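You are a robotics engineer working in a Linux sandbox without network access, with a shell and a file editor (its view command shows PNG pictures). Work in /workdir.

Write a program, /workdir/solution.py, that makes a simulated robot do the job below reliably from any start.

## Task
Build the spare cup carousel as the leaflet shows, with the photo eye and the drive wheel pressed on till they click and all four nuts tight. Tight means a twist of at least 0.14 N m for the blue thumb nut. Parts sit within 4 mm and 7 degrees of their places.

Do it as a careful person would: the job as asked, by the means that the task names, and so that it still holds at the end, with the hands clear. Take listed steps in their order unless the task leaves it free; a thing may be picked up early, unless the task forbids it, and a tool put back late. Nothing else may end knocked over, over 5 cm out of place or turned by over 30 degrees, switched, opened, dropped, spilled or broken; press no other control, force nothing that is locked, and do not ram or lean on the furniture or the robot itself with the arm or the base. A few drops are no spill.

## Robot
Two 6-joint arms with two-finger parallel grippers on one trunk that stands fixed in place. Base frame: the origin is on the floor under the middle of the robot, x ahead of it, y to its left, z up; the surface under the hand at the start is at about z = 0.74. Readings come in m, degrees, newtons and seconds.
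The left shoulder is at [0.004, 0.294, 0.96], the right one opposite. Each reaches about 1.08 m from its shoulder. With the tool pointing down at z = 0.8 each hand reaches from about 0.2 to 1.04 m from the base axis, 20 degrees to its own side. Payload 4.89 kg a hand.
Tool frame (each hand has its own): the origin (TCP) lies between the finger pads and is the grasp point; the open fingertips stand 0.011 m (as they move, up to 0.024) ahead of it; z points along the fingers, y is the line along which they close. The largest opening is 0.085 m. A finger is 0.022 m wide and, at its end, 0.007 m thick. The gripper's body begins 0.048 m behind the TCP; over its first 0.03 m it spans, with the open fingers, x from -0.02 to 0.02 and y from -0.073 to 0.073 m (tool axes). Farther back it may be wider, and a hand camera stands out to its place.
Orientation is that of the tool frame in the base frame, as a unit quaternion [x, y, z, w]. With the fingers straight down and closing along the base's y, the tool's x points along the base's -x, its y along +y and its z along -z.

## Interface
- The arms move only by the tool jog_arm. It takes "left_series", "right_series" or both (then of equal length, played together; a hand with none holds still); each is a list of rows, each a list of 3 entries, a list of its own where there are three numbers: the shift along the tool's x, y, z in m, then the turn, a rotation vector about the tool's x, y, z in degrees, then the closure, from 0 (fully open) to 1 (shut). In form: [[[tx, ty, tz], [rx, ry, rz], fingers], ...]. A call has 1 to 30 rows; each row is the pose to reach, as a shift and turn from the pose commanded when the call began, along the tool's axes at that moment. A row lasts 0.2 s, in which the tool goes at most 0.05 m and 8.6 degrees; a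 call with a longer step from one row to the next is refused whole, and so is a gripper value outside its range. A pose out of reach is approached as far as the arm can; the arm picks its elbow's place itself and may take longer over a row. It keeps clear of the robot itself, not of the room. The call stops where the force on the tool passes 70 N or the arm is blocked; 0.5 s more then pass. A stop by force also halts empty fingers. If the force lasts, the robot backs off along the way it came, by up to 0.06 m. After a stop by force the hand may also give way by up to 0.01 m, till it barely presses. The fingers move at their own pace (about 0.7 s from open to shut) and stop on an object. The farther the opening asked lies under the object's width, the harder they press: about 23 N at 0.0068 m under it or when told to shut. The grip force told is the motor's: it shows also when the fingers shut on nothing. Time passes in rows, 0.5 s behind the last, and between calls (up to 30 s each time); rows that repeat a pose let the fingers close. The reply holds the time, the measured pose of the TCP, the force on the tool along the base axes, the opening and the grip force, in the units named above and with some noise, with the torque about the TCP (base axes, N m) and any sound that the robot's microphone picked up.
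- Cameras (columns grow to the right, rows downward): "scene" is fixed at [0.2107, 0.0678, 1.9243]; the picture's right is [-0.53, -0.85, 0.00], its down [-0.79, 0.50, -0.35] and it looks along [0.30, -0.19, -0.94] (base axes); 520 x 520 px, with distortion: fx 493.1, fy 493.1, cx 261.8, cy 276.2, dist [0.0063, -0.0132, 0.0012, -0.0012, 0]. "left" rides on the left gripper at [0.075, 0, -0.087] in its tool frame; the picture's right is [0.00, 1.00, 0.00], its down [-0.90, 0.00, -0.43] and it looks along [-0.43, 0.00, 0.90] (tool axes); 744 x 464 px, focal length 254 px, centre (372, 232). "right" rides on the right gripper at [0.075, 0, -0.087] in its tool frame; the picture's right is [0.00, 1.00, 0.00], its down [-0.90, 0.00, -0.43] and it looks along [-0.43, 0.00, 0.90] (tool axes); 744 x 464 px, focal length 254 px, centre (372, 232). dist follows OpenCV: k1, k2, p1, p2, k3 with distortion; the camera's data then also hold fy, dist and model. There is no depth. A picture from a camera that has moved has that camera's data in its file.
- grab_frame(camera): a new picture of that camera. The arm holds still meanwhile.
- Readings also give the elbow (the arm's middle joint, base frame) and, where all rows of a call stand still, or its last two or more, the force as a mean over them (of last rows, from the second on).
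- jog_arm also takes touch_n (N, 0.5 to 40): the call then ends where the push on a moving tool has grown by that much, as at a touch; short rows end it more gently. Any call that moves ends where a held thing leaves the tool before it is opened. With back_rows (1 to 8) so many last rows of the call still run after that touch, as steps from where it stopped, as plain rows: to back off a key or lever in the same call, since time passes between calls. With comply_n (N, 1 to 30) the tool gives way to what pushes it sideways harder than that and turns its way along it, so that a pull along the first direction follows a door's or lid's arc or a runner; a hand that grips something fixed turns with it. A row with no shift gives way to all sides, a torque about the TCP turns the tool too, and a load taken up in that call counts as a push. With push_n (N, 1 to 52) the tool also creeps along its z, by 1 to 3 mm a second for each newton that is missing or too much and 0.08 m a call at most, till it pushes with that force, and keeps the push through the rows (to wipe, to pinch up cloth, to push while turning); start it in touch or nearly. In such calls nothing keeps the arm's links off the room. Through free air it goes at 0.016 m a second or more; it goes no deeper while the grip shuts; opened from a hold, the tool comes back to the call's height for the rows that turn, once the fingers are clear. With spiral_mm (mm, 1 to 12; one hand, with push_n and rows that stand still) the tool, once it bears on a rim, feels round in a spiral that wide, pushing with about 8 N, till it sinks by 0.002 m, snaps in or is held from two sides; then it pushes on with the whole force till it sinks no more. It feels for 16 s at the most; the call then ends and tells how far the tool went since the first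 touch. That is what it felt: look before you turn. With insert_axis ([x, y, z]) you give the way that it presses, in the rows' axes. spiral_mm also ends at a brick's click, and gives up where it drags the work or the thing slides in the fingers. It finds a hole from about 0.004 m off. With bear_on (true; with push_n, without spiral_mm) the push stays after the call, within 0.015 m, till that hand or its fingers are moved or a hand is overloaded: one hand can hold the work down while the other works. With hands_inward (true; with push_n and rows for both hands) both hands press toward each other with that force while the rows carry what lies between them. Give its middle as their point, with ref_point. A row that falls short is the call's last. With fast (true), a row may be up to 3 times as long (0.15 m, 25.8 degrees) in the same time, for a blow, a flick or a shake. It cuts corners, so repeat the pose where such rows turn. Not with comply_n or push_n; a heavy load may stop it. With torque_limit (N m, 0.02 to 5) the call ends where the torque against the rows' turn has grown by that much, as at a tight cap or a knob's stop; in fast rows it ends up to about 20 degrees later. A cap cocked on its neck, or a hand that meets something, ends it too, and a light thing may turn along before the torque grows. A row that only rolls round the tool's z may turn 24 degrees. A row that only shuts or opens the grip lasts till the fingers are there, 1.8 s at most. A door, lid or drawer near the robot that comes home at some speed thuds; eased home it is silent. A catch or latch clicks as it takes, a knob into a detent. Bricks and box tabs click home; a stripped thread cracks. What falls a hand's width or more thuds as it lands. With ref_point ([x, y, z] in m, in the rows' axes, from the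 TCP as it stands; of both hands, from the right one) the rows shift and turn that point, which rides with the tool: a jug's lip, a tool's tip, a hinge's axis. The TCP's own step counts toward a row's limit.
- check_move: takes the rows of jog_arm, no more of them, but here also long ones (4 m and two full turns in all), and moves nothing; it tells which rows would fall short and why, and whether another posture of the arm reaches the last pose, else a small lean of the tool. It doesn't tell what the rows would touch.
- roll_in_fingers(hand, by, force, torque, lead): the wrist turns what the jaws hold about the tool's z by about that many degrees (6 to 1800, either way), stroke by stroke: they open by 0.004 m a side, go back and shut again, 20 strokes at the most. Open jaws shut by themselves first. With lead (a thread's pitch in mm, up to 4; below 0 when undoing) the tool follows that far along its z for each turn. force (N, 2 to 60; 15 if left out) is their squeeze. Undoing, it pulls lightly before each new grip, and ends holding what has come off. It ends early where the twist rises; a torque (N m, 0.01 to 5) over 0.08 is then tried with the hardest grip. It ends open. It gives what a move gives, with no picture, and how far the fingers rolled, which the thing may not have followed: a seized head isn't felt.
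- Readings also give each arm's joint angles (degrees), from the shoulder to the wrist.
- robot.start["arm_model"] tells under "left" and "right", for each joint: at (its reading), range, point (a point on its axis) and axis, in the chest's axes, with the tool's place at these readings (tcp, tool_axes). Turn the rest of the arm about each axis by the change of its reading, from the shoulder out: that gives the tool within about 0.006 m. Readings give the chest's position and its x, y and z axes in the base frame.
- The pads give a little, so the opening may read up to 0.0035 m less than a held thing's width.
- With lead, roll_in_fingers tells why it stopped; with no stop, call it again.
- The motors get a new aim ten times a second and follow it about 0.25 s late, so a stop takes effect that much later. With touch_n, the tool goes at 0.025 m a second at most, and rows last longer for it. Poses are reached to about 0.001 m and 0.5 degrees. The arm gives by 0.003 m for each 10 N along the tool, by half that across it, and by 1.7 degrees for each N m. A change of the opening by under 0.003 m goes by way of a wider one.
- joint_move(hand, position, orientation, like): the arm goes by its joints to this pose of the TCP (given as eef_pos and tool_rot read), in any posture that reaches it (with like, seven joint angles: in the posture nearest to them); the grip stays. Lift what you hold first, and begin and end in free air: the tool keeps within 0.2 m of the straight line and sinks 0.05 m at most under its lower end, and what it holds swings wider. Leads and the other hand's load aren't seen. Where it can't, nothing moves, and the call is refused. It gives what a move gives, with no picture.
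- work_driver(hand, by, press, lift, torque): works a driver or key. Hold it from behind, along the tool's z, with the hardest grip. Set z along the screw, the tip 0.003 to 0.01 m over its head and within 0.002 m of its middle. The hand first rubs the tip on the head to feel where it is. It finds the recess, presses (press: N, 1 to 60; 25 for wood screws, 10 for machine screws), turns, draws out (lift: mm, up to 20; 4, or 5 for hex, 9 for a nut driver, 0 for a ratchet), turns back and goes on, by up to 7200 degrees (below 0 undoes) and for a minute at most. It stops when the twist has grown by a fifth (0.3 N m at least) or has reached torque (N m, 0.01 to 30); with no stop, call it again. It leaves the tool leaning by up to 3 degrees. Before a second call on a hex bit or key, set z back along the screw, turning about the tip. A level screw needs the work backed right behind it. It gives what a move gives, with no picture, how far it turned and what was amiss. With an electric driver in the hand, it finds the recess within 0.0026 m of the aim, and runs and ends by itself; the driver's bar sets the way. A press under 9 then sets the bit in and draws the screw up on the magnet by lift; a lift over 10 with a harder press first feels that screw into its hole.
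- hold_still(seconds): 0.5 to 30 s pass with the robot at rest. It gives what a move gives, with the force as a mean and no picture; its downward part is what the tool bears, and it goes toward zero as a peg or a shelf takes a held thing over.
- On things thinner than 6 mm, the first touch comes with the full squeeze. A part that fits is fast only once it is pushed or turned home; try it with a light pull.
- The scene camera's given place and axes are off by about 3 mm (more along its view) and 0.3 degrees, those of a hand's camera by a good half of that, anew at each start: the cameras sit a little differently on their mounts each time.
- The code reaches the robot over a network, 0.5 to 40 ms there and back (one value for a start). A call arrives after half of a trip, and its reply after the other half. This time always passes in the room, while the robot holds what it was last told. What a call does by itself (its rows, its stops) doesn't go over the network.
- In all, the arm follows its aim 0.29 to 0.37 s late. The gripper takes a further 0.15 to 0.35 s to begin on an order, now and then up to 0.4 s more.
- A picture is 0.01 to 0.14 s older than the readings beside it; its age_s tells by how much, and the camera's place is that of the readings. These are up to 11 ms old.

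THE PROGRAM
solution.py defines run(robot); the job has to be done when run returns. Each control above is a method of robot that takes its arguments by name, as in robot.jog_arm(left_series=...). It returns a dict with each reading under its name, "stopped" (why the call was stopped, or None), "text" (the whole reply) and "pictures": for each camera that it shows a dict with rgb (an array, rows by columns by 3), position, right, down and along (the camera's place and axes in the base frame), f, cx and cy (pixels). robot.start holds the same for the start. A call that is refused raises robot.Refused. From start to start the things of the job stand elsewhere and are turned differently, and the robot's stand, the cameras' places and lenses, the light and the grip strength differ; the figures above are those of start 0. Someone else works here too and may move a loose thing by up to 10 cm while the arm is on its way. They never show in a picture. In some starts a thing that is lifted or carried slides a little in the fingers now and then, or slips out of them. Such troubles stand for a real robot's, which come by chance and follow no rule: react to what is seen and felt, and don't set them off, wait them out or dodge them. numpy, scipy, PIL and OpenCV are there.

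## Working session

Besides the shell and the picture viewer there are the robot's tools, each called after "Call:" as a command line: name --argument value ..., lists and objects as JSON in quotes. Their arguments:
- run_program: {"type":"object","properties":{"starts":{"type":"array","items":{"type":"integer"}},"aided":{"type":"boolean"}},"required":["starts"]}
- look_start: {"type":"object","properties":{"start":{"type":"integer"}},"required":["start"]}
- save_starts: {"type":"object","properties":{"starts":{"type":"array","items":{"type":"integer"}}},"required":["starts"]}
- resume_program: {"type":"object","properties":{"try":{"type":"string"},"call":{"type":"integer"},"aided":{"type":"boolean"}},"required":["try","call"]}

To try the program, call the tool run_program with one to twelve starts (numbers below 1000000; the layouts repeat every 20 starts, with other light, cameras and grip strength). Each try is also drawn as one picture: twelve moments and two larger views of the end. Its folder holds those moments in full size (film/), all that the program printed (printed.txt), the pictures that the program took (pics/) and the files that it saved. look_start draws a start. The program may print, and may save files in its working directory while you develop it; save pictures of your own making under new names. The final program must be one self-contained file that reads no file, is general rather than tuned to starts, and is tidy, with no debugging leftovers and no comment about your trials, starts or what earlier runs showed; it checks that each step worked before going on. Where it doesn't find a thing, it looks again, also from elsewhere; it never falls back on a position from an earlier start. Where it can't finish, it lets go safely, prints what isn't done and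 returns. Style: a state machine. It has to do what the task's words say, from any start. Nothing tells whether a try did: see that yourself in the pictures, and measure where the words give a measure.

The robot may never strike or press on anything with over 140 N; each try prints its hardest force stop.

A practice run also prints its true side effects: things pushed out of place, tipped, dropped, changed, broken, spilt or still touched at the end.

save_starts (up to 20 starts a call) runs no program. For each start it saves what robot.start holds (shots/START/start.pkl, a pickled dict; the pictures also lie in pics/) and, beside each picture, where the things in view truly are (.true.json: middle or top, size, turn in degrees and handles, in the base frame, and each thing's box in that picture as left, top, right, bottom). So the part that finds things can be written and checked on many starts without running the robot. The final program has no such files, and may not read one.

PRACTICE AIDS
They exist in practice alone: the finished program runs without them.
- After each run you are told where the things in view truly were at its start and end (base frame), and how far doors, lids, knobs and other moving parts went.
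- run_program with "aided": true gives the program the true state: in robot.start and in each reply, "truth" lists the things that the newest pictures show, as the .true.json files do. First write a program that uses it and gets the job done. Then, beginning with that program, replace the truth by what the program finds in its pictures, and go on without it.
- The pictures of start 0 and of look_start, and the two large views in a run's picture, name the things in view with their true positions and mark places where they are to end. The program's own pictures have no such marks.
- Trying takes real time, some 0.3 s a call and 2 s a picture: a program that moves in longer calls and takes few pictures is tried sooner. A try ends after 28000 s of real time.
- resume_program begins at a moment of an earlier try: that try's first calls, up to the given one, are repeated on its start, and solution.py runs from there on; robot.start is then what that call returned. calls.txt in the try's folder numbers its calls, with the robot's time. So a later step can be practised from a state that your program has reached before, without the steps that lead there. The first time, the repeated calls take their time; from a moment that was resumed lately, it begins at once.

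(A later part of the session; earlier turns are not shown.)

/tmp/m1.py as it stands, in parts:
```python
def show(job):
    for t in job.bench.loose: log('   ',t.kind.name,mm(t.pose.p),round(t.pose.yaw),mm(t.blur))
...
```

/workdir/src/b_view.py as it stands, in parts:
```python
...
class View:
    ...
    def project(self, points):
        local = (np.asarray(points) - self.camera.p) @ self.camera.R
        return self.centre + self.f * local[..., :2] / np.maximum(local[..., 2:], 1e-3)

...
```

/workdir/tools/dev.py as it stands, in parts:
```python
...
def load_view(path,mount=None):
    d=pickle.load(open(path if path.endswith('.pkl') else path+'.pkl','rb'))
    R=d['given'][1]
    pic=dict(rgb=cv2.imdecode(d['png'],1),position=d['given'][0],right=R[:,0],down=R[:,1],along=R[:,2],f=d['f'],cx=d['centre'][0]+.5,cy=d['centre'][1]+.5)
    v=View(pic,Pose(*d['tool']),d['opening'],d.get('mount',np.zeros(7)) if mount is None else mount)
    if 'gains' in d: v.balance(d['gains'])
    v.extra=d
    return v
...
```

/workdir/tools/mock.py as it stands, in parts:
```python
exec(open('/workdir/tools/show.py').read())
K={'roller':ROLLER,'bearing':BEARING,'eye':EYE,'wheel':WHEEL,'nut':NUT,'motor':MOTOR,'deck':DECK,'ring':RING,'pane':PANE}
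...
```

```bash
cd /workdir; ls runs/024_start131/pics | head -80 | tr '\n' ' '; cat runs/024_start131/printed.txt | tail -30; cat tools/show.py; cat src/d_parts.py
```

```text
000_left.json 000_left.png 000_right.json 000_right.png 000_scene.json 000_scene.png 002_right.json 002_right.png 005_left.json 005_left.png 010_left.json 010_left.png 013_left.json 013_left.png 015_left.json 015_left.png 018_left.json 018_left.png 023_right.json 023_right.png 027_right.json 027_right.png 030_right.json 030_right.png 032_right.json 032_right.png 035_right.json 035_right.png 039_right.json 039_right.png 053_left.json 053_left.png 057_left.json 057_left.png 059_left.json 059_left.png 062_left.json 062_left.png 065_left.json 065_left.png 080_left.json 080_left.png 082_left.json 082_left.png 085_left.json 085_left.png 088_left.json 088_left.png 101_left.json 101_left.png 106_left.json 106_left.png 109_left.json 109_left.png 111_left.json 111_left.png 115_left.json 115_left.png 120_left.json 120_left.png 126_left.json 126_left.png 129_left.json 129_left.png 133_left.json 133_left.png 135_left.json 135_left.png 137_left.json 137_left.png 141_left.json 141_left.png 146_left.json 146_left.png 152_left.json 152_left.png 155_left.json 155_left.png 166_left.json 166_left.png Mishap: the ball roller slipped out of the fingers
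Mishap: the ball roller slipped out of the fingers
Mishap: the bearing slipped out of the fingers
Mishap: the photo eye is no longer where it was
Mishap: no photo eye is to be seen
Mishap: no photo eye is to be seen
Mishap: no photo eye is to be seen
Mishap: no photo eye is to be seen
Mishap: no photo eye is to be seen
Mishap: no photo eye is to be seen
Not done: photo eye, gear motor, drive wheel
exec(open('/workdir/tools/dev.py').read())
def draw(v,items,centre=None,half=70,scale=5):
    """items: list of (outline,pose)"""
    c=v.project(centre if centre is not None else items[0][1].p) if (items or centre is not None) else np.array([372,232])
    x0,y0=int(c[0]-half),int(c[1]-half)
    M=np.array([[scale,0,-x0*scale+(scale-1)/2],[0,scale,-y0*scale+(scale-1)/2]],float)
    im=cv2.warpAffine(np.ascontiguousarray(v.raw[...,::-1]),M,(int(2*half*scale),int(2*half*scale)),flags=cv2.INTER_CUBIC)
    for k,(ol,pose) in enumerate(items):
        for e in ol(pose.inverse()@v.camera.p):
            if len(e.points)==0: continue
            P=pose@e.points; vis=v.lookup(v.free,P)[1]
            for p,ok in zip(v.project(P),vis):
                q=M@[p[0],p[1],1]; cv2.circle(im,(int(round(q[0])),int(round(q[1]))),1,[(255,0,255),(255,255,0),(0,255,0)][k%3] if ok else (90,90,90),-1)
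    return im
KN={k.name:k for k in (ROLLER,BEARING,EYE,WHEEL,NUT,MOTOR,DECK,RING,PANE)}
def held_of(v):
    n,p,R=v.extra['held']; return Thing(KN[n],v.tool@Pose(p,R))
def base_of(v): return Pose(*v.extra['base'])
def mm(x): return np.round(np.asarray(x,float)*1000,1)

# ---------------------------------------------------------------- the parts

STUDS = STUD_CIRCLE * heading(45.0 + np.arange(4) * 90.0)


def roller_outline(eye):
    if np.hypot(eye[0], eye[1]) > 1.6 * eye[2]:
        return cylinder_outline(eye, 0.0116, 0.0, 0.0285, "yellow")
    collar = arc([0, 0, 0.0286], 0.0104, 36, "yellow", -1)
    foot, shoulder, *sides = cylinder_outline(eye, 0.012, 0.0005, 0.027, "yellow")
    if np.hypot(eye[0], eye[1]) < 0.2 * eye[2]:
        return [foot, shoulder, collar]
    return [foot, bevelled(only(collar, facing(collar, eye) > 0), -1)] + sides


def bearing_outline(eye):
    return [arc([0, 0, 0.014], 0.0197, 48, "blue", 1), arc([0, 0, 0.014], 0.0137, 36, "blue", -1)]


def eye_outline(eye):
    edges = cylinder_outline(eye, 0.0092, 0.0005, 0.013, "red")
    if eye[2] > 0.0135:
        edges.append(arc([0, 0, 0.0135], 0.004, 20, "red", -1))
    return edges


def wheel_outline(eye):
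    return cylinder_outline(eye, 0.0198, 0.001, 0.013, "red") + [arc([0, 0, 0.014], 0.0152, 40, "red", -1)]


def nut_outline(eye):
    edges = [beside(edge, eye, *other) for one, other in ((NUT_BODY, NUT_COLLAR), (NUT_COLLAR, NUT_BODY))
             for edge in cylinder_outline(eye, *one, "navy")]
    if not 0 < eye[2] < 0.014:
        edges.append(arc([0, 0, 0.014 * (eye[2] > 0)], 0.0033, 10, "blue", -1))
    return edges


def motor_outline(eye):
    """The motor's x runs along its length, from the shaft to the label."""
    corners = np.array([[1, -1, 0], [1, 1, 0], [-1, 1, 0], [-1, -1, 0]]) * (*MOTOR_HALF, 0)
    edges = []
    for k in range(4):
        a, b, out = corners[k], corners[(k + 1) % 4], heading(90.0 * k)
        seen = (eye - a) @ out > 0
        z = UP * (0.0005 if seen else MOTOR_H - 0.0005)
        for channel, sign in (("grey", 0), ("teal", 1)):
            edges.append(segment(a + z, b + z, out, 10 + 6 * (k % 2), channel, sign))
    return edges


def deck_circles(eye):
    """The edges of the deck that tell where its middle is.  Its x points to the middle of its rail."""
    rim = arc(UP * DECK_H, DECK_R - 0.0004, 40, "grey", 0, 95, 265)
    rail = arc(UP * DECK_H, RAIL_R[0], 50, "grey", 1, -86, 86)
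    boss = arc(UP * BOSS_H, BOSS_R, 30, "grey", 1)
    return [only(rim, facing(rim, eye) < -0.01), only(rail, facing(rail, eye) < -0.01),
            only(boss, facing(boss, eye) < 0), arc(UP * BOSS_H, BORE_R, 20, "grey", -1)]


def stud_outline(eye):
    top = STUD_H - DECK_H - RING_H
    return cylinder_outline(eye, STUD_R, 0.0, top - 0.0007, "dark", 14) + [arc(UP * top, 0.0023, 12, "grey", 1)]


def deck_marks(eye, nuts=0):
    """The edges that tell how the deck is turned: the rail's posts, the studs and the nuts on them."""
    edges = []
    for k, stud in enumerate(STUDS):
        edges += outline_at(nut_outline if k < nuts else stud_outline, Pose(stud + UP * (DECK_H + RING_H)), eye)
    for angle in (-90.0, -30.0, 30.0, 90.0):
        for side in (-1, 1):
            out = heading(angle + side * 90.0)
            inner, outer = (r * heading(angle) + POST_HALF_T * out for r in RAIL_R)
            if angle * side < 90:
                edges.append(segment(inner + UP * POST_H, outer + UP * POST_H, out, 5, "grey", 1))
                continue
            seen = (eye - inner) @ out > 0
            corner = outer if seen == ((eye - inner) @ heading(angle) < 0) else inner
            level = UP * (DECK_H if seen else POST_H)
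            edges += [segment(inner + level, outer + level, out, 8, "dark", 1),
                      segment(corner + UP * DECK_H, corner + UP * POST_H, out, 8, "dark", 1)]
    return edges


def deck_outline(eye, nuts=0):
    return deck_circles(eye) + deck_marks(eye, nuts)


def ring_outline(eye):
    outer = arc(UP * RING_H, RING_R[1], 60, "pale", 1)
    inner = arc(UP * RING_H, RING_R[0], 36, "pale", -1)
    holes = [arc(stud + UP * RING_H, 0.0035, 12, "grey", -1) for stud in STUDS]
    return [only(outer, facing(outer, eye) < 0), only(inner, facing(inner, eye) > 0)] + holes


def pane_top(eye):
    """A pane's origin is under its middle, and its x points out of its convex side."""
    return [arc([-PANE_R, 0, PANE_H], PANE_R + side * PANE_HALF_T, 36, "pale", side,
                1 - PANE_HALF_ARC, PANE_HALF_ARC - 1) for side in (-1, 1)]


def pane_ends(eye):
    """An end shows as a pale upright strip, or else as the end of the pale top."""
    edges = []
    for end in (-1, 1):
        radial, out = heading(end * PANE_HALF_ARC), heading(end * (PANE_HALF_ARC + 90))
        middle = PANE_R * (radial - heading(0.0))
        inner, outer = middle - PANE_HALF_T * radial, middle + PANE_HALF_T * radial
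        facing_eye, count = (eye - middle) @ out, int(np.clip(apart(eye, middle) / 0.004, 2, 14))
        if facing_eye > 0:
            edges += [segment(corner + UP * 0.02, corner + UP * PANE_H, corner - middle, count, "pale", 1)
                      for corner in (inner, outer)]
        else:
            corner = outer if (eye - middle) @ radial > 0 else inner
            edges.append(segment(corner + UP * 0.02, corner + UP * PANE_H, out, count, "grey", 0))
        if facing_eye < 0.04:
            edges.append(segment(inner + UP * PANE_H, outer + UP * PANE_H, out, 8, "pale", 1))
    return edges


def pane_outline(eye):
    return pane_top(eye) + pane_ends(eye)


def pane_foot(eye):
    """The foot shows through the pane as a pale band, on the side toward the eye."""
    ends = np.sign(eye[1]) * np.array([-3.0, PANE_HALF_ARC - 1])
    return [arc([-PANE_R, 0, 0], PANE_R + side * PANE_HALF_T, 30, "grey", side, *ends) for side in (-1, 1)]


def whole_pane(eye):
    return pane_outline(eye) + pane_foot(eye)


def columns(points, radius, top):
    """Upright cylinders as rows of x, y, z of the top, radius."""
    points = np.atleast_2d(points)
    return np.column_stack([points[:, :2], np.full(len(points), top), np.full(len(points), radius)])


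def moved(shape, pose):
    return np.column_stack([pose @ shape[:, :3], shape[:, 3:]])


def round_shape(radius, top):
    return columns(np.zeros(3), radius, top)


PANE_LINE = PANE_R * (heading(np.linspace(-1, 1, 21) * (PANE_HALF_ARC - 0.8)) - heading(0.0))


@dataclass(eq=False)
class Kind:
    """A sort of part.

    gap is how high over its foot the fingertips end when they hold it, and period the turn after
    which it looks the same (0 if it is round).  It is held at hold_at, with one of the tool's yaws.
    A part with a length can be held by its ends too.
    """
    name: str
    count: int
    outline: callable
    shape: np.ndarray
    width: float
    gap: float
    colour: str = None
    period: float = 0.0
    yaws: tuple = (0.0,)
    hold_at: tuple = (0.0, 0.0)
    length: float = 0.0

    @property
    def height(self):
        return float(self.shape[:, 2].max())

    @property
    def radius(self):
        return float((np.hypot(self.shape[:, 0], self.shape[:, 1]) + self.shape[:, 3]).max())

    @property
    def hover(self):
        """How far above its grip the hand looks at the part."""
        return self.height - self.gap + (0.02 if self.colour or self is PANE else 0.045)

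    @property
    def core(self):
        """How high over its foot the middle of its colour is."""
        return 0.014 if self in (ROLLER, BEARING, MOTOR) else self.height / 2

    def span(self, grip):
        """The part's width between the fingers; grip is the tool's pose in the part's frame."""
        return self.length if self.length and abs(grip.R[0, 1]) > 0.7 else self.width

    def opening(self, grip):
        """How far the fingers open to take the part or to leave it."""
        return self.span(grip) + (0.012 if self is PANE else 0.018)

    def grip(self, yaw, tilt):
        """The pose of the tool that holds the part, in the part's frame.

        Tilts from 45 on are for a part that lies on its side at one end of its way at least.
        """
        inset = 0.015 if self is PANE else 0.005
        cos, sin = np.abs(heading(tilt)[:2])
        along, across = inset * cos + 0.011 * sin, inset * sin + 0.011 * cos
        if abs(tilt) < 45:
            point = at_height(self.hold_at, self.gap + along)
        else:
            height = np.interp(abs(tilt), [45, 135], [along + 0.001, self.height - along - 0.001])
            point = UP * height - heading(yaw) * np.sign(tilt) * max(across + 0.001 - self.width / 2, 0)
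        pad = tool_pose(point, yaw, tilt)
        return pad.shifted((inset - tip_reach(self.span(pad))) * pad.R[:, 2])

    def resting(self, point, yaw, lean=0.0):
        """The part's pose when it rests at the point: upright, on its side (lean 90) or upside down (180)."""
        axes = turn("z", yaw) @ turn("y", lean)
        return Pose(point + (UP * (self.width if lean == 90 else self.height) - axes[:, 2] * self.height) / 2, axes)

    def turns(self, pose):
        """The poses in which the part looks the same as in this one."""
        return [Pose(pose.p, pose.R @ turn("z", yaw)) for yaw in np.arange(0.0, 360.0, self.period or 15.0)]


ROLLER = Kind("ball roller", 6, roller_outline, round_shape(0.012, 0.040), 0.024, 0.018, "yellow")
BEARING = Kind("bearing", 1, bearing_outline, round_shape(0.0235, 0.014), 0.047, 0.0025, "blue")
EYE = Kind("photo eye", 1, eye_outline, round_shape(0.0093, 0.0135), 0.0185, 0.0025, "red")
WHEEL = Kind("drive wheel", 1, wheel_outline, round_shape(0.020, 0.014), 0.040, 0.0025, "red")
NUT = Kind("thumb nut", 4, nut_outline, round_shape(0.0108, 0.014), 0.021, 0.003, "blue")
MOTOR = Kind("gear motor", 1, motor_outline, np.vstack([
    columns(box_corners((-0.012, 0, 0.012), (0,), (0,)), 0.018, MOTOR_H),
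    columns(box_corners((-0.025, 0.025), (-0.013, 0.013), (0,)), 0.006, MOTOR_H),
    columns([SHAFT_AT, 0, 0], 0.003, SHAFT_H)]),
    0.036, 0.0115, "teal", 360.0, (0.0, 180.0, 90.0, -90.0), length=2 * MOTOR_HALF[0])
DECK = Kind("deck", 1, deck_outline, np.vstack([
    round_shape(DECK_R, DECK_H), round_shape(BOSS_R, BOSS_H), columns(STUDS, 0.003, STUD_H),
    columns(PANE_R * heading(np.linspace(-90, 90, 46)), 0.007, RAIL_H)]),
    0.044, DECK_H + 0.002, period=360.0, yaws=(90.0, -90.0))
RING = Kind("hub ring", 1, ring_outline, round_shape(RING_R[1], RING_H), 0.039, 0.003,
            period=90.0, yaws=(90.0, -90.0), hold_at=(0.0392, 0.0))
PANE = Kind("drum pane", 3, pane_outline, columns(PANE_LINE, 0.0035, PANE_H), 0.004, PANE_H - 0.034,
            period=360.0, yaws=(90.0, -90.0))
SMALL_KINDS = (ROLLER, BEARING, EYE, MOTOR, WHEEL, NUT)
LARGE_KINDS = (DECK, RING, PANE)
TUMBLERS = {ROLLER, EYE, NUT}


@dataclass(eq=False)
class Thing:
    """A part where it was last seen, how large a pixel was there and what share of its outline showed.

    It is doubtful if it may have tumbled and hasn't been looked at from all sides since, and askew if
    it may lean on something, so that its pose is only a rough one.
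    """
    kind: Kind
    pose: Pose
    blur: float = 0.0
    share: float = 0.0
    doubtful: bool = False
    askew: bool = False

    @property
    def lean(self):
        """0 if it stands, 90 if it lies and 180 if it is upside down."""
        return 90.0 * round(self.pose.lean / 90)

    @property
    def middle(self):
        return self.pose @ (UP * self.kind.height / 2)

    @property
    def foot(self):
        """The point of the surface under its middle."""
        return self.middle - UP * (self.kind.width if self.lean == 90 else self.kind.height) / 2

    @property
    def top(self):
        """Where the fingertips can press on it."""
        spots = {MOTOR: (0.011, 0, MOTOR_H), DECK: (-0.07, 0, DECK_H), RING: (*RING.hold_at, RING_H)}
        return self.pose @ spots[self.kind] if self.kind in spots else 2 * self.middle - self.foot

    def adopt(self, sighting):
        vars(self).update(vars(sighting))

    def columns(self):
        if self.lean == 0:
            return moved(self.kind.shape, self.pose)
        radius = self.kind.radius
        return columns(self.middle, np.hypot(radius, self.kind.height / 2), self.middle[2] + radius)

    def bodies(self):
        """Its underside, as rows of x, y, z, round radius and flat radius."""
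        if self.pose.lean < 10:
            return np.insert(moved(self.kind.shape * [1, 1, 0, 1], self.pose), 3, 0.0, axis=1)
        return np.array([[*self.middle, np.hypot(self.kind.radius, self.kind.height / 2), 0.0]])

    def corners(self, margin):
        """Points whose hull covers it."""
        shape = self.kind.shape
        rims = shape[:, None, :3] + (shape[:, None, 3:] + margin) * heading(np.arange(0.0, 360.0, 20.0))
        rims = rims.reshape(-1, 3)
        return self.pose @ np.vstack([rims + UP * margin, rims * [1, 1, 0] - UP * margin])
```

View /workdir/runs/024_start131/film.png

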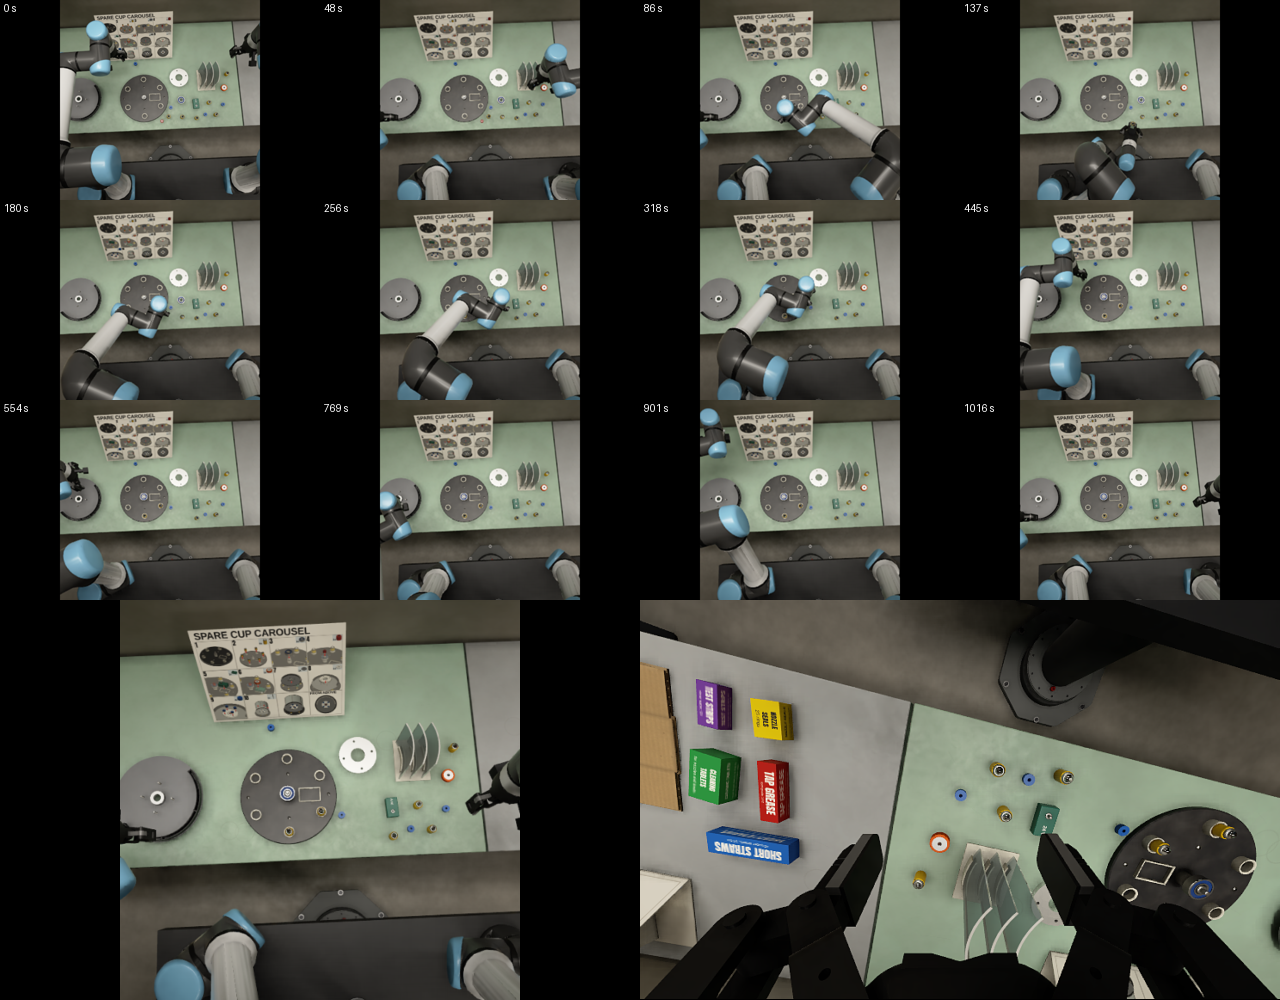

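```bash
cd /workdir; ls runs/024_start131/film; sed -n '/#27 /,/#70 /p' runs/024_start131/log.txt | cut -c1-220; python3 -c "
import cv2,glob,numpy as np
fs=sorted(glob.glob('runs/024_start131/film/*'))
ims=[cv2.imread(f) for f in fs[:8]]
print([i.shape for i in ims])
ims=[cv2.resize(i[180:400,130:450],None,fx=1.2,fy=1.2) for i in ims]
cv2.imwrite('view/a.png',np.vstack([np.hstack(ims[:4]),np.hstack(ims[4:8])]))"
```

```text
00_0s.png
01_48s.png
02_86s.png
03_137s.png
04_180s.png
05_256s.png
06_318s.png
07_445s.png
08_554s.png
09_769s.png
10_901s.png
11_1016s.png
  #27 PIC right
cal [ 0.  -0.4  2.3 -0.6  2.   2.9 -2.2] [544.3 174.7   0. ] -0.09 0.95
leaflet [260.   25.6 740. ] 0
     deck [554.9 572.1 740. ] -142 1.4 0.77
     drum pane [ 645.3 -188.9  745. ] -89 0.7 0.84
     drum pane [ 645.6 -261.9  745. ] -90 0.9 0.93
     drum pane [ 644.7 -225.5  745. ] -90 0.9 0.93
     hub ring [665.8 -47.2 740. ] 58 1.4 0.91
     ball roller [ 675.  -354.3  740. ] 0 1.4 0.94
     ball roller [ 493.  -223.7  740. ] 0 1.2 0.95
     bearing [519.3 -54.8 740. ] 0 0.9 0.46
     thumb nut [769.5 223.  740. ] 0 0.8 0.84
     drive wheel [ 586.4 -330.1  740. ] 0 1.3 0.98
     gear motor [ 490.6 -145.5  740. ] 3 0.9 0.62
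     photo eye [395.9  70.6 740. ] 0 0.8 0.61
     ball roller [420.1  27.7 740. ] 0 0.8 0.81
     thumb nut [ 482.2 -312.3  740. ] 0 1.3 0.93
     thumb nut [477.3  11.7 740. ] 0 0.8 0.74
     thumb nut [ 423.8 -198.5  740. ] 0 1.3 1.0
     ball roller [ 416.7 -261.1  740. ] 0 1.3 0.73
     ball roller [ 400.  -143.1  740. ] 0 1.0 0.69
     ball roller [411.4 -55.6 740. ] 0 1.1 0.7
missing [] []
-- choose ball roller 13 wall 18171
plan right tilt 0 cost 0.53 from [420.1  27.7 740. ] lean 0 FINAL
-- approach ball roller 13
  #28 73s jog_ r n2  p[561.7 120.8 901.3] F[ 0.2 -0.2 -0.4] T[0.01 0.01 0.  ] w41.3 g0 
  #29 77s jog_ r n20  p[420.6  26.  824.5] F[0.2 1.2 0.9] T[ 0.02  0.01 -0.03] w41.3 g0 
  #30 PIC right
-- grasp ball roller 13
  #31 78s jog_ r n2  p[420.7  29.5 808.4] F[-0.2  0.  -0.8] T[ 0.01  0.01 -0.02] w41.3 g0 
  #32 80s jog_ r n6 {'touch_n': 5} p[419.5  28.8 781.9] F[-0.5 -0.6 -0.4] T[ 0.01 -0.01 -0.04] w41.3 g0 
  #33 82s jog_ r n2  p[419.5  28.7 782. ] F[-0.1 -0.2  0.8] T[ 0.03 -0.01 -0.03] w24.0 g35 
-- carry ball roller 13
  #34 86s jog_ r n11  p[427.8 146.7 832.4] F[ 0.  -0.4 -0.3] T[-0.04  0.02  0.  ] w24.0 g34 
DROP ball roller [428.6 147.5 790.5] r 118.8
  #35 87s jog_ r n2  p[428.  146.7 832.3] F[ 0.7 -0.7 -0.6] T[-0.01  0.01  0.01] w32.3 g0 heard: thud
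  #36 89s jog_ r n2  p[427.9 146.7 832.3] F[-0.6 -0.1 -1.1] T[0.02 0.01 0.  ] w0.1 g28 
FAIL the ball roller slipped out of the fingers
-- recover ball roller 13
  #37 91s jog_ r n5  p[427.4 145.6 872.5] F[-0.7  0.   0.5] T[0.05 0.03 0.01] w0.1 g28 
-- choose ball roller 13 wall 18204
-- search ball roller 13
  #38 97s jog_ r n27  p[ 401.5 -520.1 1049.4] F[ 0.2 -0.3  0.9] T[0.03 0.01 0.01] w0.1 g28 
  #39 98s jog_ l n2  p[ 400.5  520.1 1049.8] F[-0.2  0.2  0.3] T[ 0.01 -0.03  0.  ] w85.1 g0 
  #40 102s jog_ l n18  p[427.5 143.8 930.9] F[ 0.3 -0.3 -0.3] T[ 0.01 -0.02  0.  ] w85.1 g0 
  #41 PIC left
missing [] [('ball roller', array([354.4,  22.5, 752. ]), 90.0)]
-- choose ball roller 13 wall 18223
-- inspect ball roller 13
  #42 105s jog_ l n2  p[427.2 143.9 930.6] F[-0.1  0.5 -0.7] T[-0.01  0.01 -0.02] w42.4 g0 
  #43 110s jog_ l n22  p[368.3  37.6 808.2] F[0.  0.3 1.1] T[ 0.01 -0.01  0.  ] w42.4 g0 
  #44 PIC left
  #45 115s jog_ l n20  p[369.2  34.7 807.9] F[-0.5  0.4  0.4] T[ 0.   -0.01 -0.03] w42.4 g0 
  #46 PIC left
  #47 120s jog_ l n20  p[369.2  34.9 807.4] F[ 0.5  0.3 -0.6] T[0.01 0.   0.01] w42.4 g0 
  #48 PIC left
lies [369.5  35.3 752. ] 90.0  40 0.84 True
-- choose ball roller 13 wall 18253
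plan left tilt -45 cost 0.78 from [354.2  22.4 752. ] lean 90 STOPOVER [376.   7. 740.]
-- approach ball roller 13
  #49 122s jog_ l n2  p[369.2  34.9 807.4] F[0.  0.1 0.4] T[0.   0.01 0.02] w42.4 g0 
  #50 125s jog_ l n11  p[375.3  39.3 808.8] F[-0.5  0.8 -0.4] T[ 0.03 -0.02  0.01] w42.4 g0 
  #51 PIC left
-- grasp ball roller 13
  #52 126s jog_ l n1  p[373.9  39.5 807.5] F[-0.1  0.1 -0.4] T[ 0.   -0.01  0.  ] w42.4 g0 
  #53 129s jog_ l n9 {'touch_n': 5} p[371.7  39.3 765.5] F[0.3 0.1 0. ] T[-0.01  0.02 -0.01] w42.4 g0 
  #54 130s jog_ l n2  p[373.7  39.2 765.6] F[ 0.  -0.2  0. ] T[0.01 0.   0.02] w42.4 g0 
  #55 131s jog_ l n2  p[374.7  39.1 765.4] F[0.  0.5 0.1] T[ 0.01 -0.05  0.02] w42.4 g0 
  #56 133s jog_ l n2  p[374.7  39.1 765.4] F[ 0.  -0.3 -0.1] T[ 0.04  0.04 -0.02] w24.0 g35 
-- carry ball roller 13
  #57 138s jog_ l n21  p[362.3   9.8 783. ] F[ 0.3 -0.7 -0.3] T[-0.01  0.02 -0.02] w24.0 g35 
-- set_down ball roller 13
  #58 140s jog_ l n7 {'touch_n': 3} p[363.8  10.6 767.3] F[ 0.6 -0.6  2.2] T[-0.01 -0.02  0.01] w24.0 g35 stopped in row 7 (left hand): TOUCH
-- release ball roller 13
above 0.9
  #59 141s jog_ l n2  p[363.8  10.6 767.3] F[-0.4  0.4 -0.3] T[-0.02  0.    0.03] w42.7 g0 
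  #60 143s jog_ l n5  p[363.5  11.  810.6] F[-0.1  1.6 -0.7] T[-0.01  0.02  0.03] w42.7 g0 
-- choose ball roller 13 wall 18293
-- inspect ball roller 13
  #61 144s jog_ l n2  p[363.5  10.9 810.6] F[-0.3  0.1 -0.5] T[0.02 0.01 0.  ] w42.7 g0 
  #62 150s jog_ l n27  p[376.5   7.5 806.3] F[ 0.2 -0.2 -0.4] T[ 0.01  0.01 -0.02] w42.7 g0 
  #63 PIC left
  #64 155s jog_ l n20  p[375.5   6.7 808.6] F[-0.6  0.3  0.2] T[-0.03 -0.02  0.01] w42.7 g0 
  #65 PIC left
  #66 160s jog_ l n20  p[377.8   5.4 808.2] F[ 0.4  0.2 -0.3] T[-0.01  0.01  0.  ] w42.7 g0 
  #67 PIC left
lies [377.1   6.8 760. ] 0.0  0 0.6 True
-- choose ball roller 13 wall 18323
plan left tilt 0 cost 0.53 from [377.1   6.8 740. ] lean 0 FINAL
-- approach ball roller 13
  #68 162s jog_ l n2  p[377.8   5.4 808.3] F[-0.7 -0.1  0.3] T[ 0.01 -0.04  0.  ] w42.7 g0 
  #69 166s jog_ l n19  p[377.2   7.4 823.8] F[ 0.3 -0.8 -0.4] T[0.   0.03 0.01] w42.7 g0 
  #70 PIC left
[(400, 640, 3), (400, 640, 3), (400, 640, 3), (400, 640, 3), (400, 640, 3), (400, 640, 3), (400, 640, 3), (400, 640, 3)]
```

View /workdir/view/a.png

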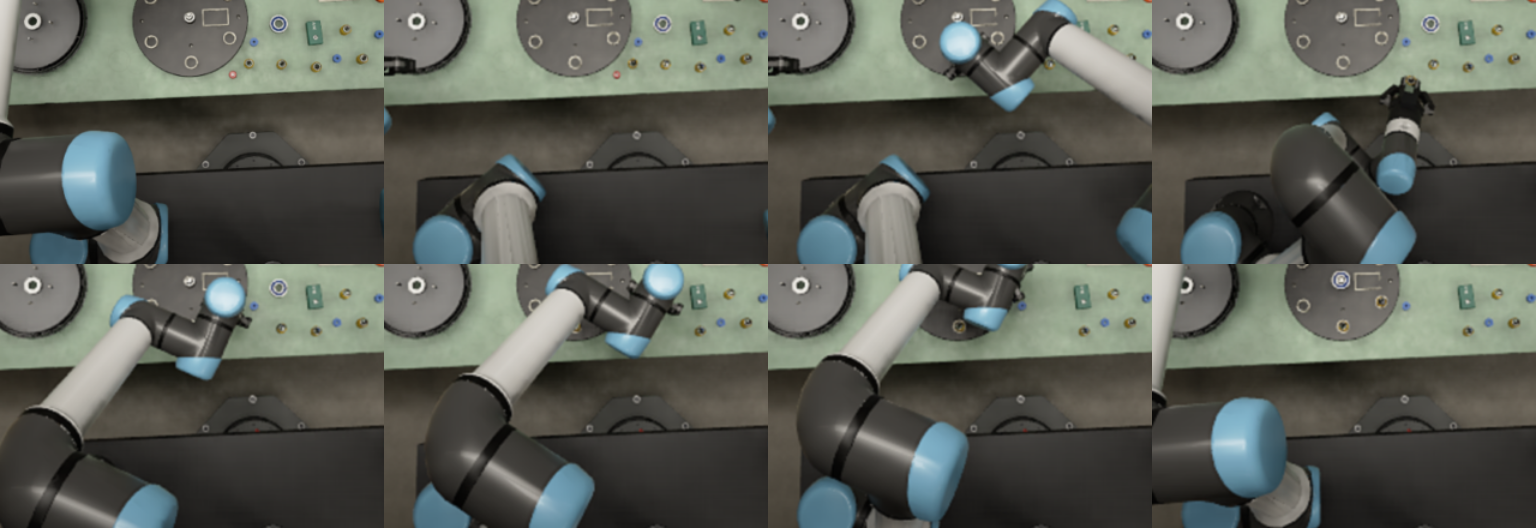

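```bash
cd /workdir; cat > /tmp/a.py <<'E'
exec(open('/workdir/tools/show.py').read())
ims=[]
for n in (30,41,44,46,48,51):
    v=load_view(f'runs/024_start131/v{n:03d}.pkl')
    im=np.ascontiguousarray(v.raw[...,::-1]).copy()
    p=v.project(np.array([.3959,.0706,.747])); cv2.circle(im,(int(p[0]),int(p[1])),22,(255,0,255),1)
    cv2.putText(im,str(n),(5,20),0,0.7,(0,255,255),2)
    ims.append(im)
cv2.imwrite('view/a.png',np.vstack([np.hstack(ims[i:i+2]) for i in (0,2,4)]))
E
python3 /tmp/a.py
```

```text
(no output)
```

View /workdir/view/a.png

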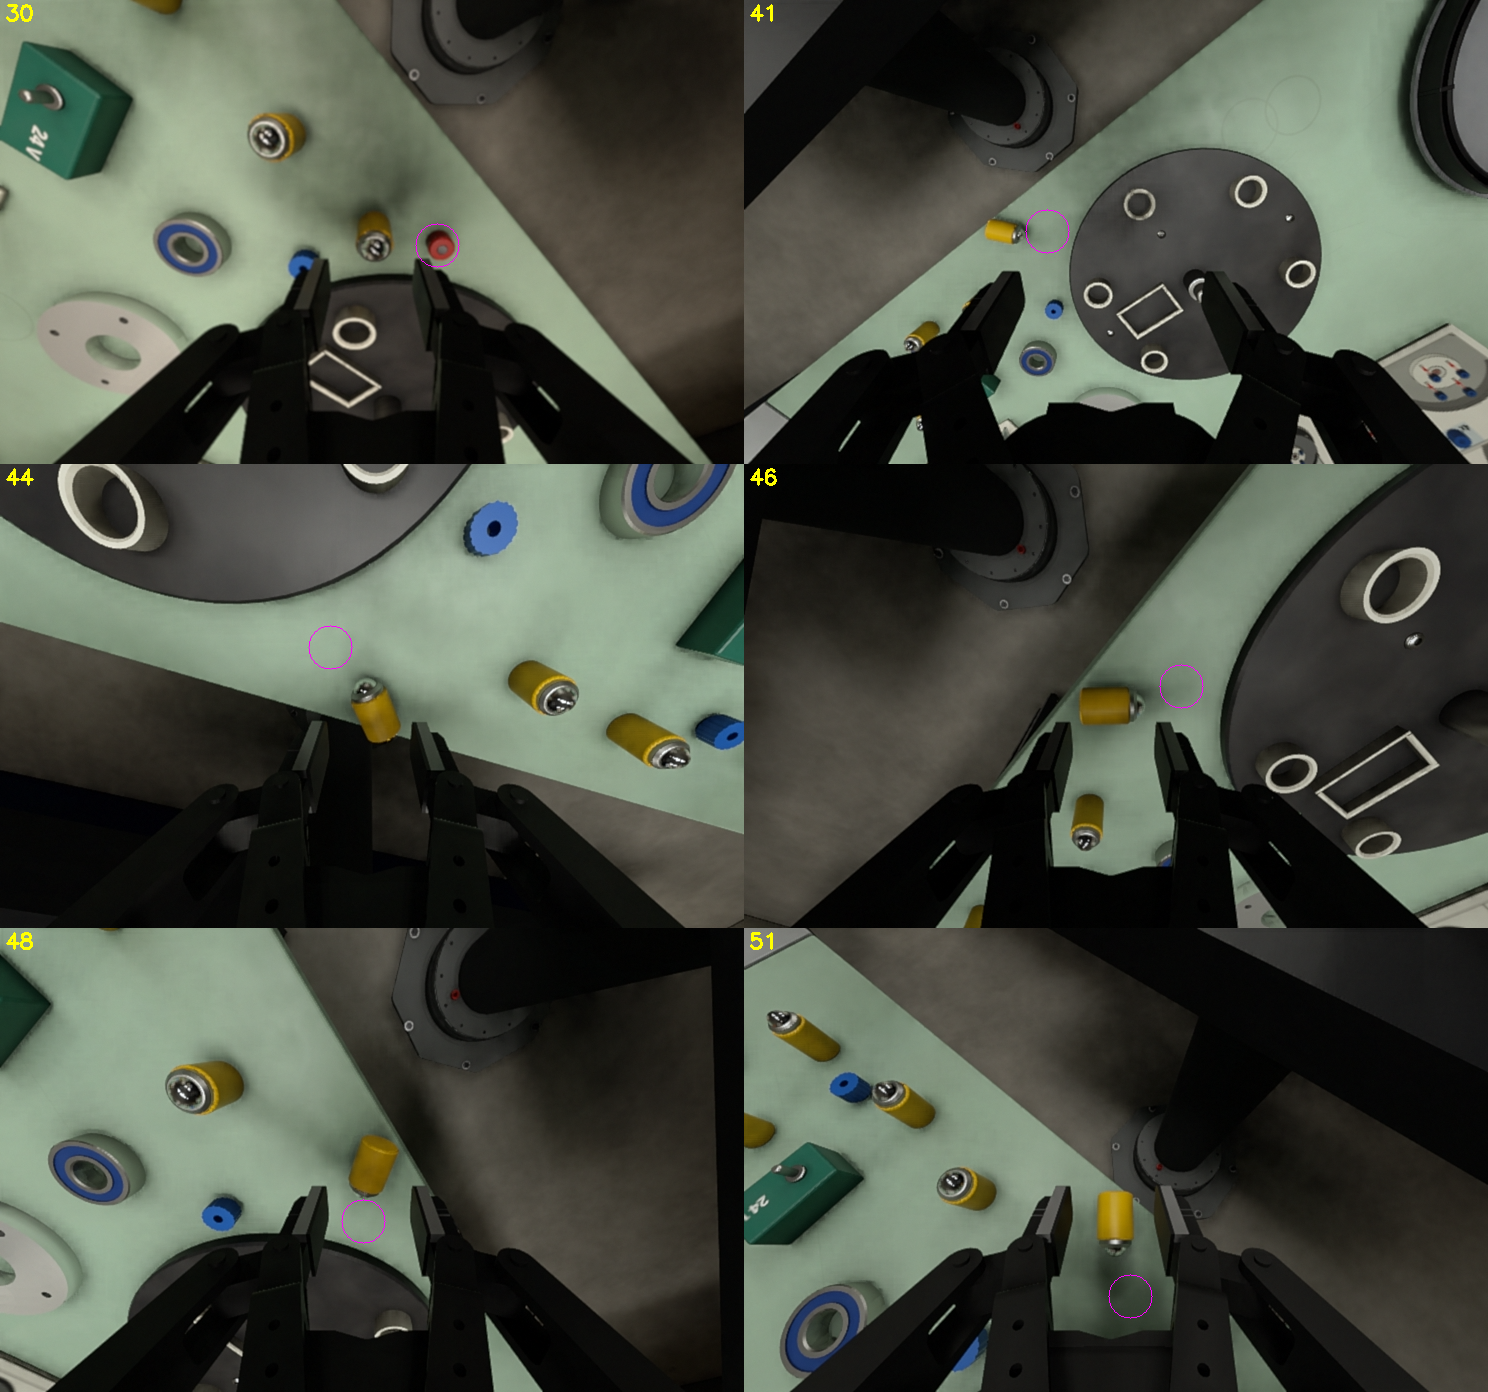

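```bash
cd /workdir; grep -n -E "^(--|lies|FAIL|DROP|missing|plan)|stopped|FORCE" runs/024_start129/log.txt | cut -c1-170 | awk 'NR>20' | grep -v -E "^[0-9]+:-- (grasp|carry|aim|insert|release|check)" | head -120
```

```text
99:-- choose ball roller 13 wall 18258
100:-- search ball roller 13
104:missing [] [('ball roller', array([517.4, -28.5, 762. ]), 90.0)]
105:-- choose ball roller 13 wall 18266
106:-- inspect ball roller 13
115:lies [531.9 -31.2 766.7] 90.0 ASKEW -9 0.0 True
116:-- choose ball roller 13 wall 18291
117:-- draw_out ball roller 13
120:  #66 161s jog_ r n7 {'touch_n': 3} p[532.1 -31.4 799.1] F[-0.6  0.6  1. ] T[-0.01 -0.02 -0.05] w0.0 g24 stopped in row 7 (right hand): TOUCH
125:-- recover ball roller 13
127:-- choose ball roller 13 wall 18324
128:-- search ball roller 13
132:missing [] [('ball roller', array([510. , -14.7, 762. ]), 90.0)]
133:-- choose ball roller 13 wall 18330
134:-- inspect ball roller 13
143:lies [524.9 -17.5 766.4] 90.0 ASKEW -10 0.0 True
144:-- choose ball roller 13 wall 18354
145:plan right tilt 0 cost 1.05 from [505.2 -14.1 766.4] lean 90 STOPOVER [ 556.8 -173.8  752. ]
146:-- approach ball roller 13
158:-- set_down ball roller 13
159:  #92 220s jog_ r n7 {'touch_n': 3} p[ 576.6 -173.   773.2] F[ 0.  -0.5  1.1] T[-0.06  0.02  0.03] w24.0 g37 stopped in row 7 (right hand): TOUCH
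164:-- choose ball roller 13 wall 18391
165:-- inspect ball roller 13
173:lies [ 582.9 -172.   752. ] 90.0  0 0.87 True
174:-- choose ball roller 13 wall 18407
175:plan right tilt -45 cost 1.23 from [ 562.9 -172.2  752. ] lean 90 STOPOVER [ 576.8 -203.8  740. ]
176:-- approach ball roller 13
187:-- set_down ball roller 13
188:  #110 259s jog_ r n7 {'touch_n': 3} p[ 566.3 -194.3  767.5] F[-0.3  0.2 -0.4] T[-0.02  0.   -0.02] w23.6 g37 stopped in row 7 (right hand): TOUCH
193:-- choose ball roller 13 wall 18435
194:-- inspect ball roller 13
202:lies [ 576.2 -203.6  760. ] 0.0  0 0.74 True
203:-- choose ball roller 13 wall 18452
204:plan right tilt 0 cost 0.54 from [ 576.2 -203.6  740. ] lean 0 FINAL
205:-- approach ball roller 13
217:DROP ball roller [519.5 -68.7 790. ] r 119.6
220:FAIL the ball roller slipped out of the fingers
221:-- recover ball roller 13
223:-- choose ball roller 13 wall 18478
224:-- search ball roller 13
228:missing ['ball roller'] []
229:-- choose ball roller 13 wall 18484
230:-- search ball roller 13
234:missing ['ball roller'] []
235:-- choose ball roller 13 wall 18487
236:-- search ball roller 13
240:missing ['ball roller'] []
241:-- choose ball roller 13 wall 18492
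242:-- search ball roller 13
246:missing ['ball roller'] []
247:-- choose ball roller 13 wall 18498
248:-- search ball roller 13
253:missing ['ball roller'] []
254:-- choose ball roller 13 wall 18508
255:-- search ball roller 13
260:missing ['ball roller'] []
261:-- choose ball roller 13 wall 18519
262:-- search ball roller 13
267:missing ['ball roller'] []
268:-- choose ball roller 13 wall 18526
269:-- search ball roller 13
273:missing ['ball roller'] []
274:-- choose ball roller 13 wall 18532
275:-- search ball roller 13
280:missing [] []
281:-- choose ball roller 13 wall 18546
282:-- inspect ball roller 13
290:FAIL it doesn't show how the ball roller lies
291:-- recover ball roller 13
294:-- choose ball roller 13 wall 18566
295:-- search ball roller 13
300:missing ['ball roller'] []
301:-- choose ball roller 13 wall 18577
302:-- search ball roller 13
306:missing ['ball roller'] []
307:-- choose ball roller 13 wall 18581
308:-- search ball roller 13
312:missing ['ball roller'] []
313:-- choose ball roller 13 wall 18585
314:-- search ball roller 13
318:missing ['ball roller'] []
319:-- choose ball roller 13 wall 18589
320:-- search ball roller 13
324:missing ['ball roller'] []
325:-- choose ball roller 13 wall 18595
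326:-- search ball roller 13
330:missing ['ball roller'] []
331:-- choose ball roller 13 wall 18602
332:-- search ball roller 13
336:missing ['ball roller'] []
337:-- choose ball roller 13 wall 18608
338:-- search ball roller 13
342:missing [] []
343:-- choose ball roller 13 wall 18613
344:-- inspect ball roller 13
352:lies [ 434.  -329.2  760. ] 0.0  0 0.6 True
353:-- choose ball roller 13 wall 18633
354:-- inspect ball roller 13
363:lies [ 434.9 -329.5  752. ] 90.0 ASKEW 71 0.0 True
364:-- choose ball roller 13 wall 18655
365:-- draw_out ball roller 13
367:  #213 474s jog_ r n8  p[ 434.7 -328.9  803.1] F[-1.   0.1  0.5] T[ 0.03 -0.01  0.  ] w5.9 g1 stops so far: 1, the hardest at 70 N | stopped in row 8 (right hand): th
368:FAIL the right arm was stopped on its way: stopped in row 8 (right hand): the force on the tool passed its limit at 70 N (the readings are from after the stop); the c
369:-- recover ball roller 13
372:-- choose ball roller 13 wall 18668
373:-- search ball roller 13
377:missing ['ball roller'] []
378:-- choose ball roller 13 wall 18673
379:-- search ball roller 13
383:missing ['ball roller'] []
384:-- choose ball roller 13 wall 18677
385:-- search ball roller 13
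389:missing ['ball roller'] []
390:-- choose ball roller 13 wall 18683
391:-- search ball roller 13
395:missing ['ball roller'] []
396:-- choose ball roller 13 wall 18690
397:-- search ball roller 13
401:missing ['ball roller'] []
402:-- choose ball roller 13 wall 18696
```

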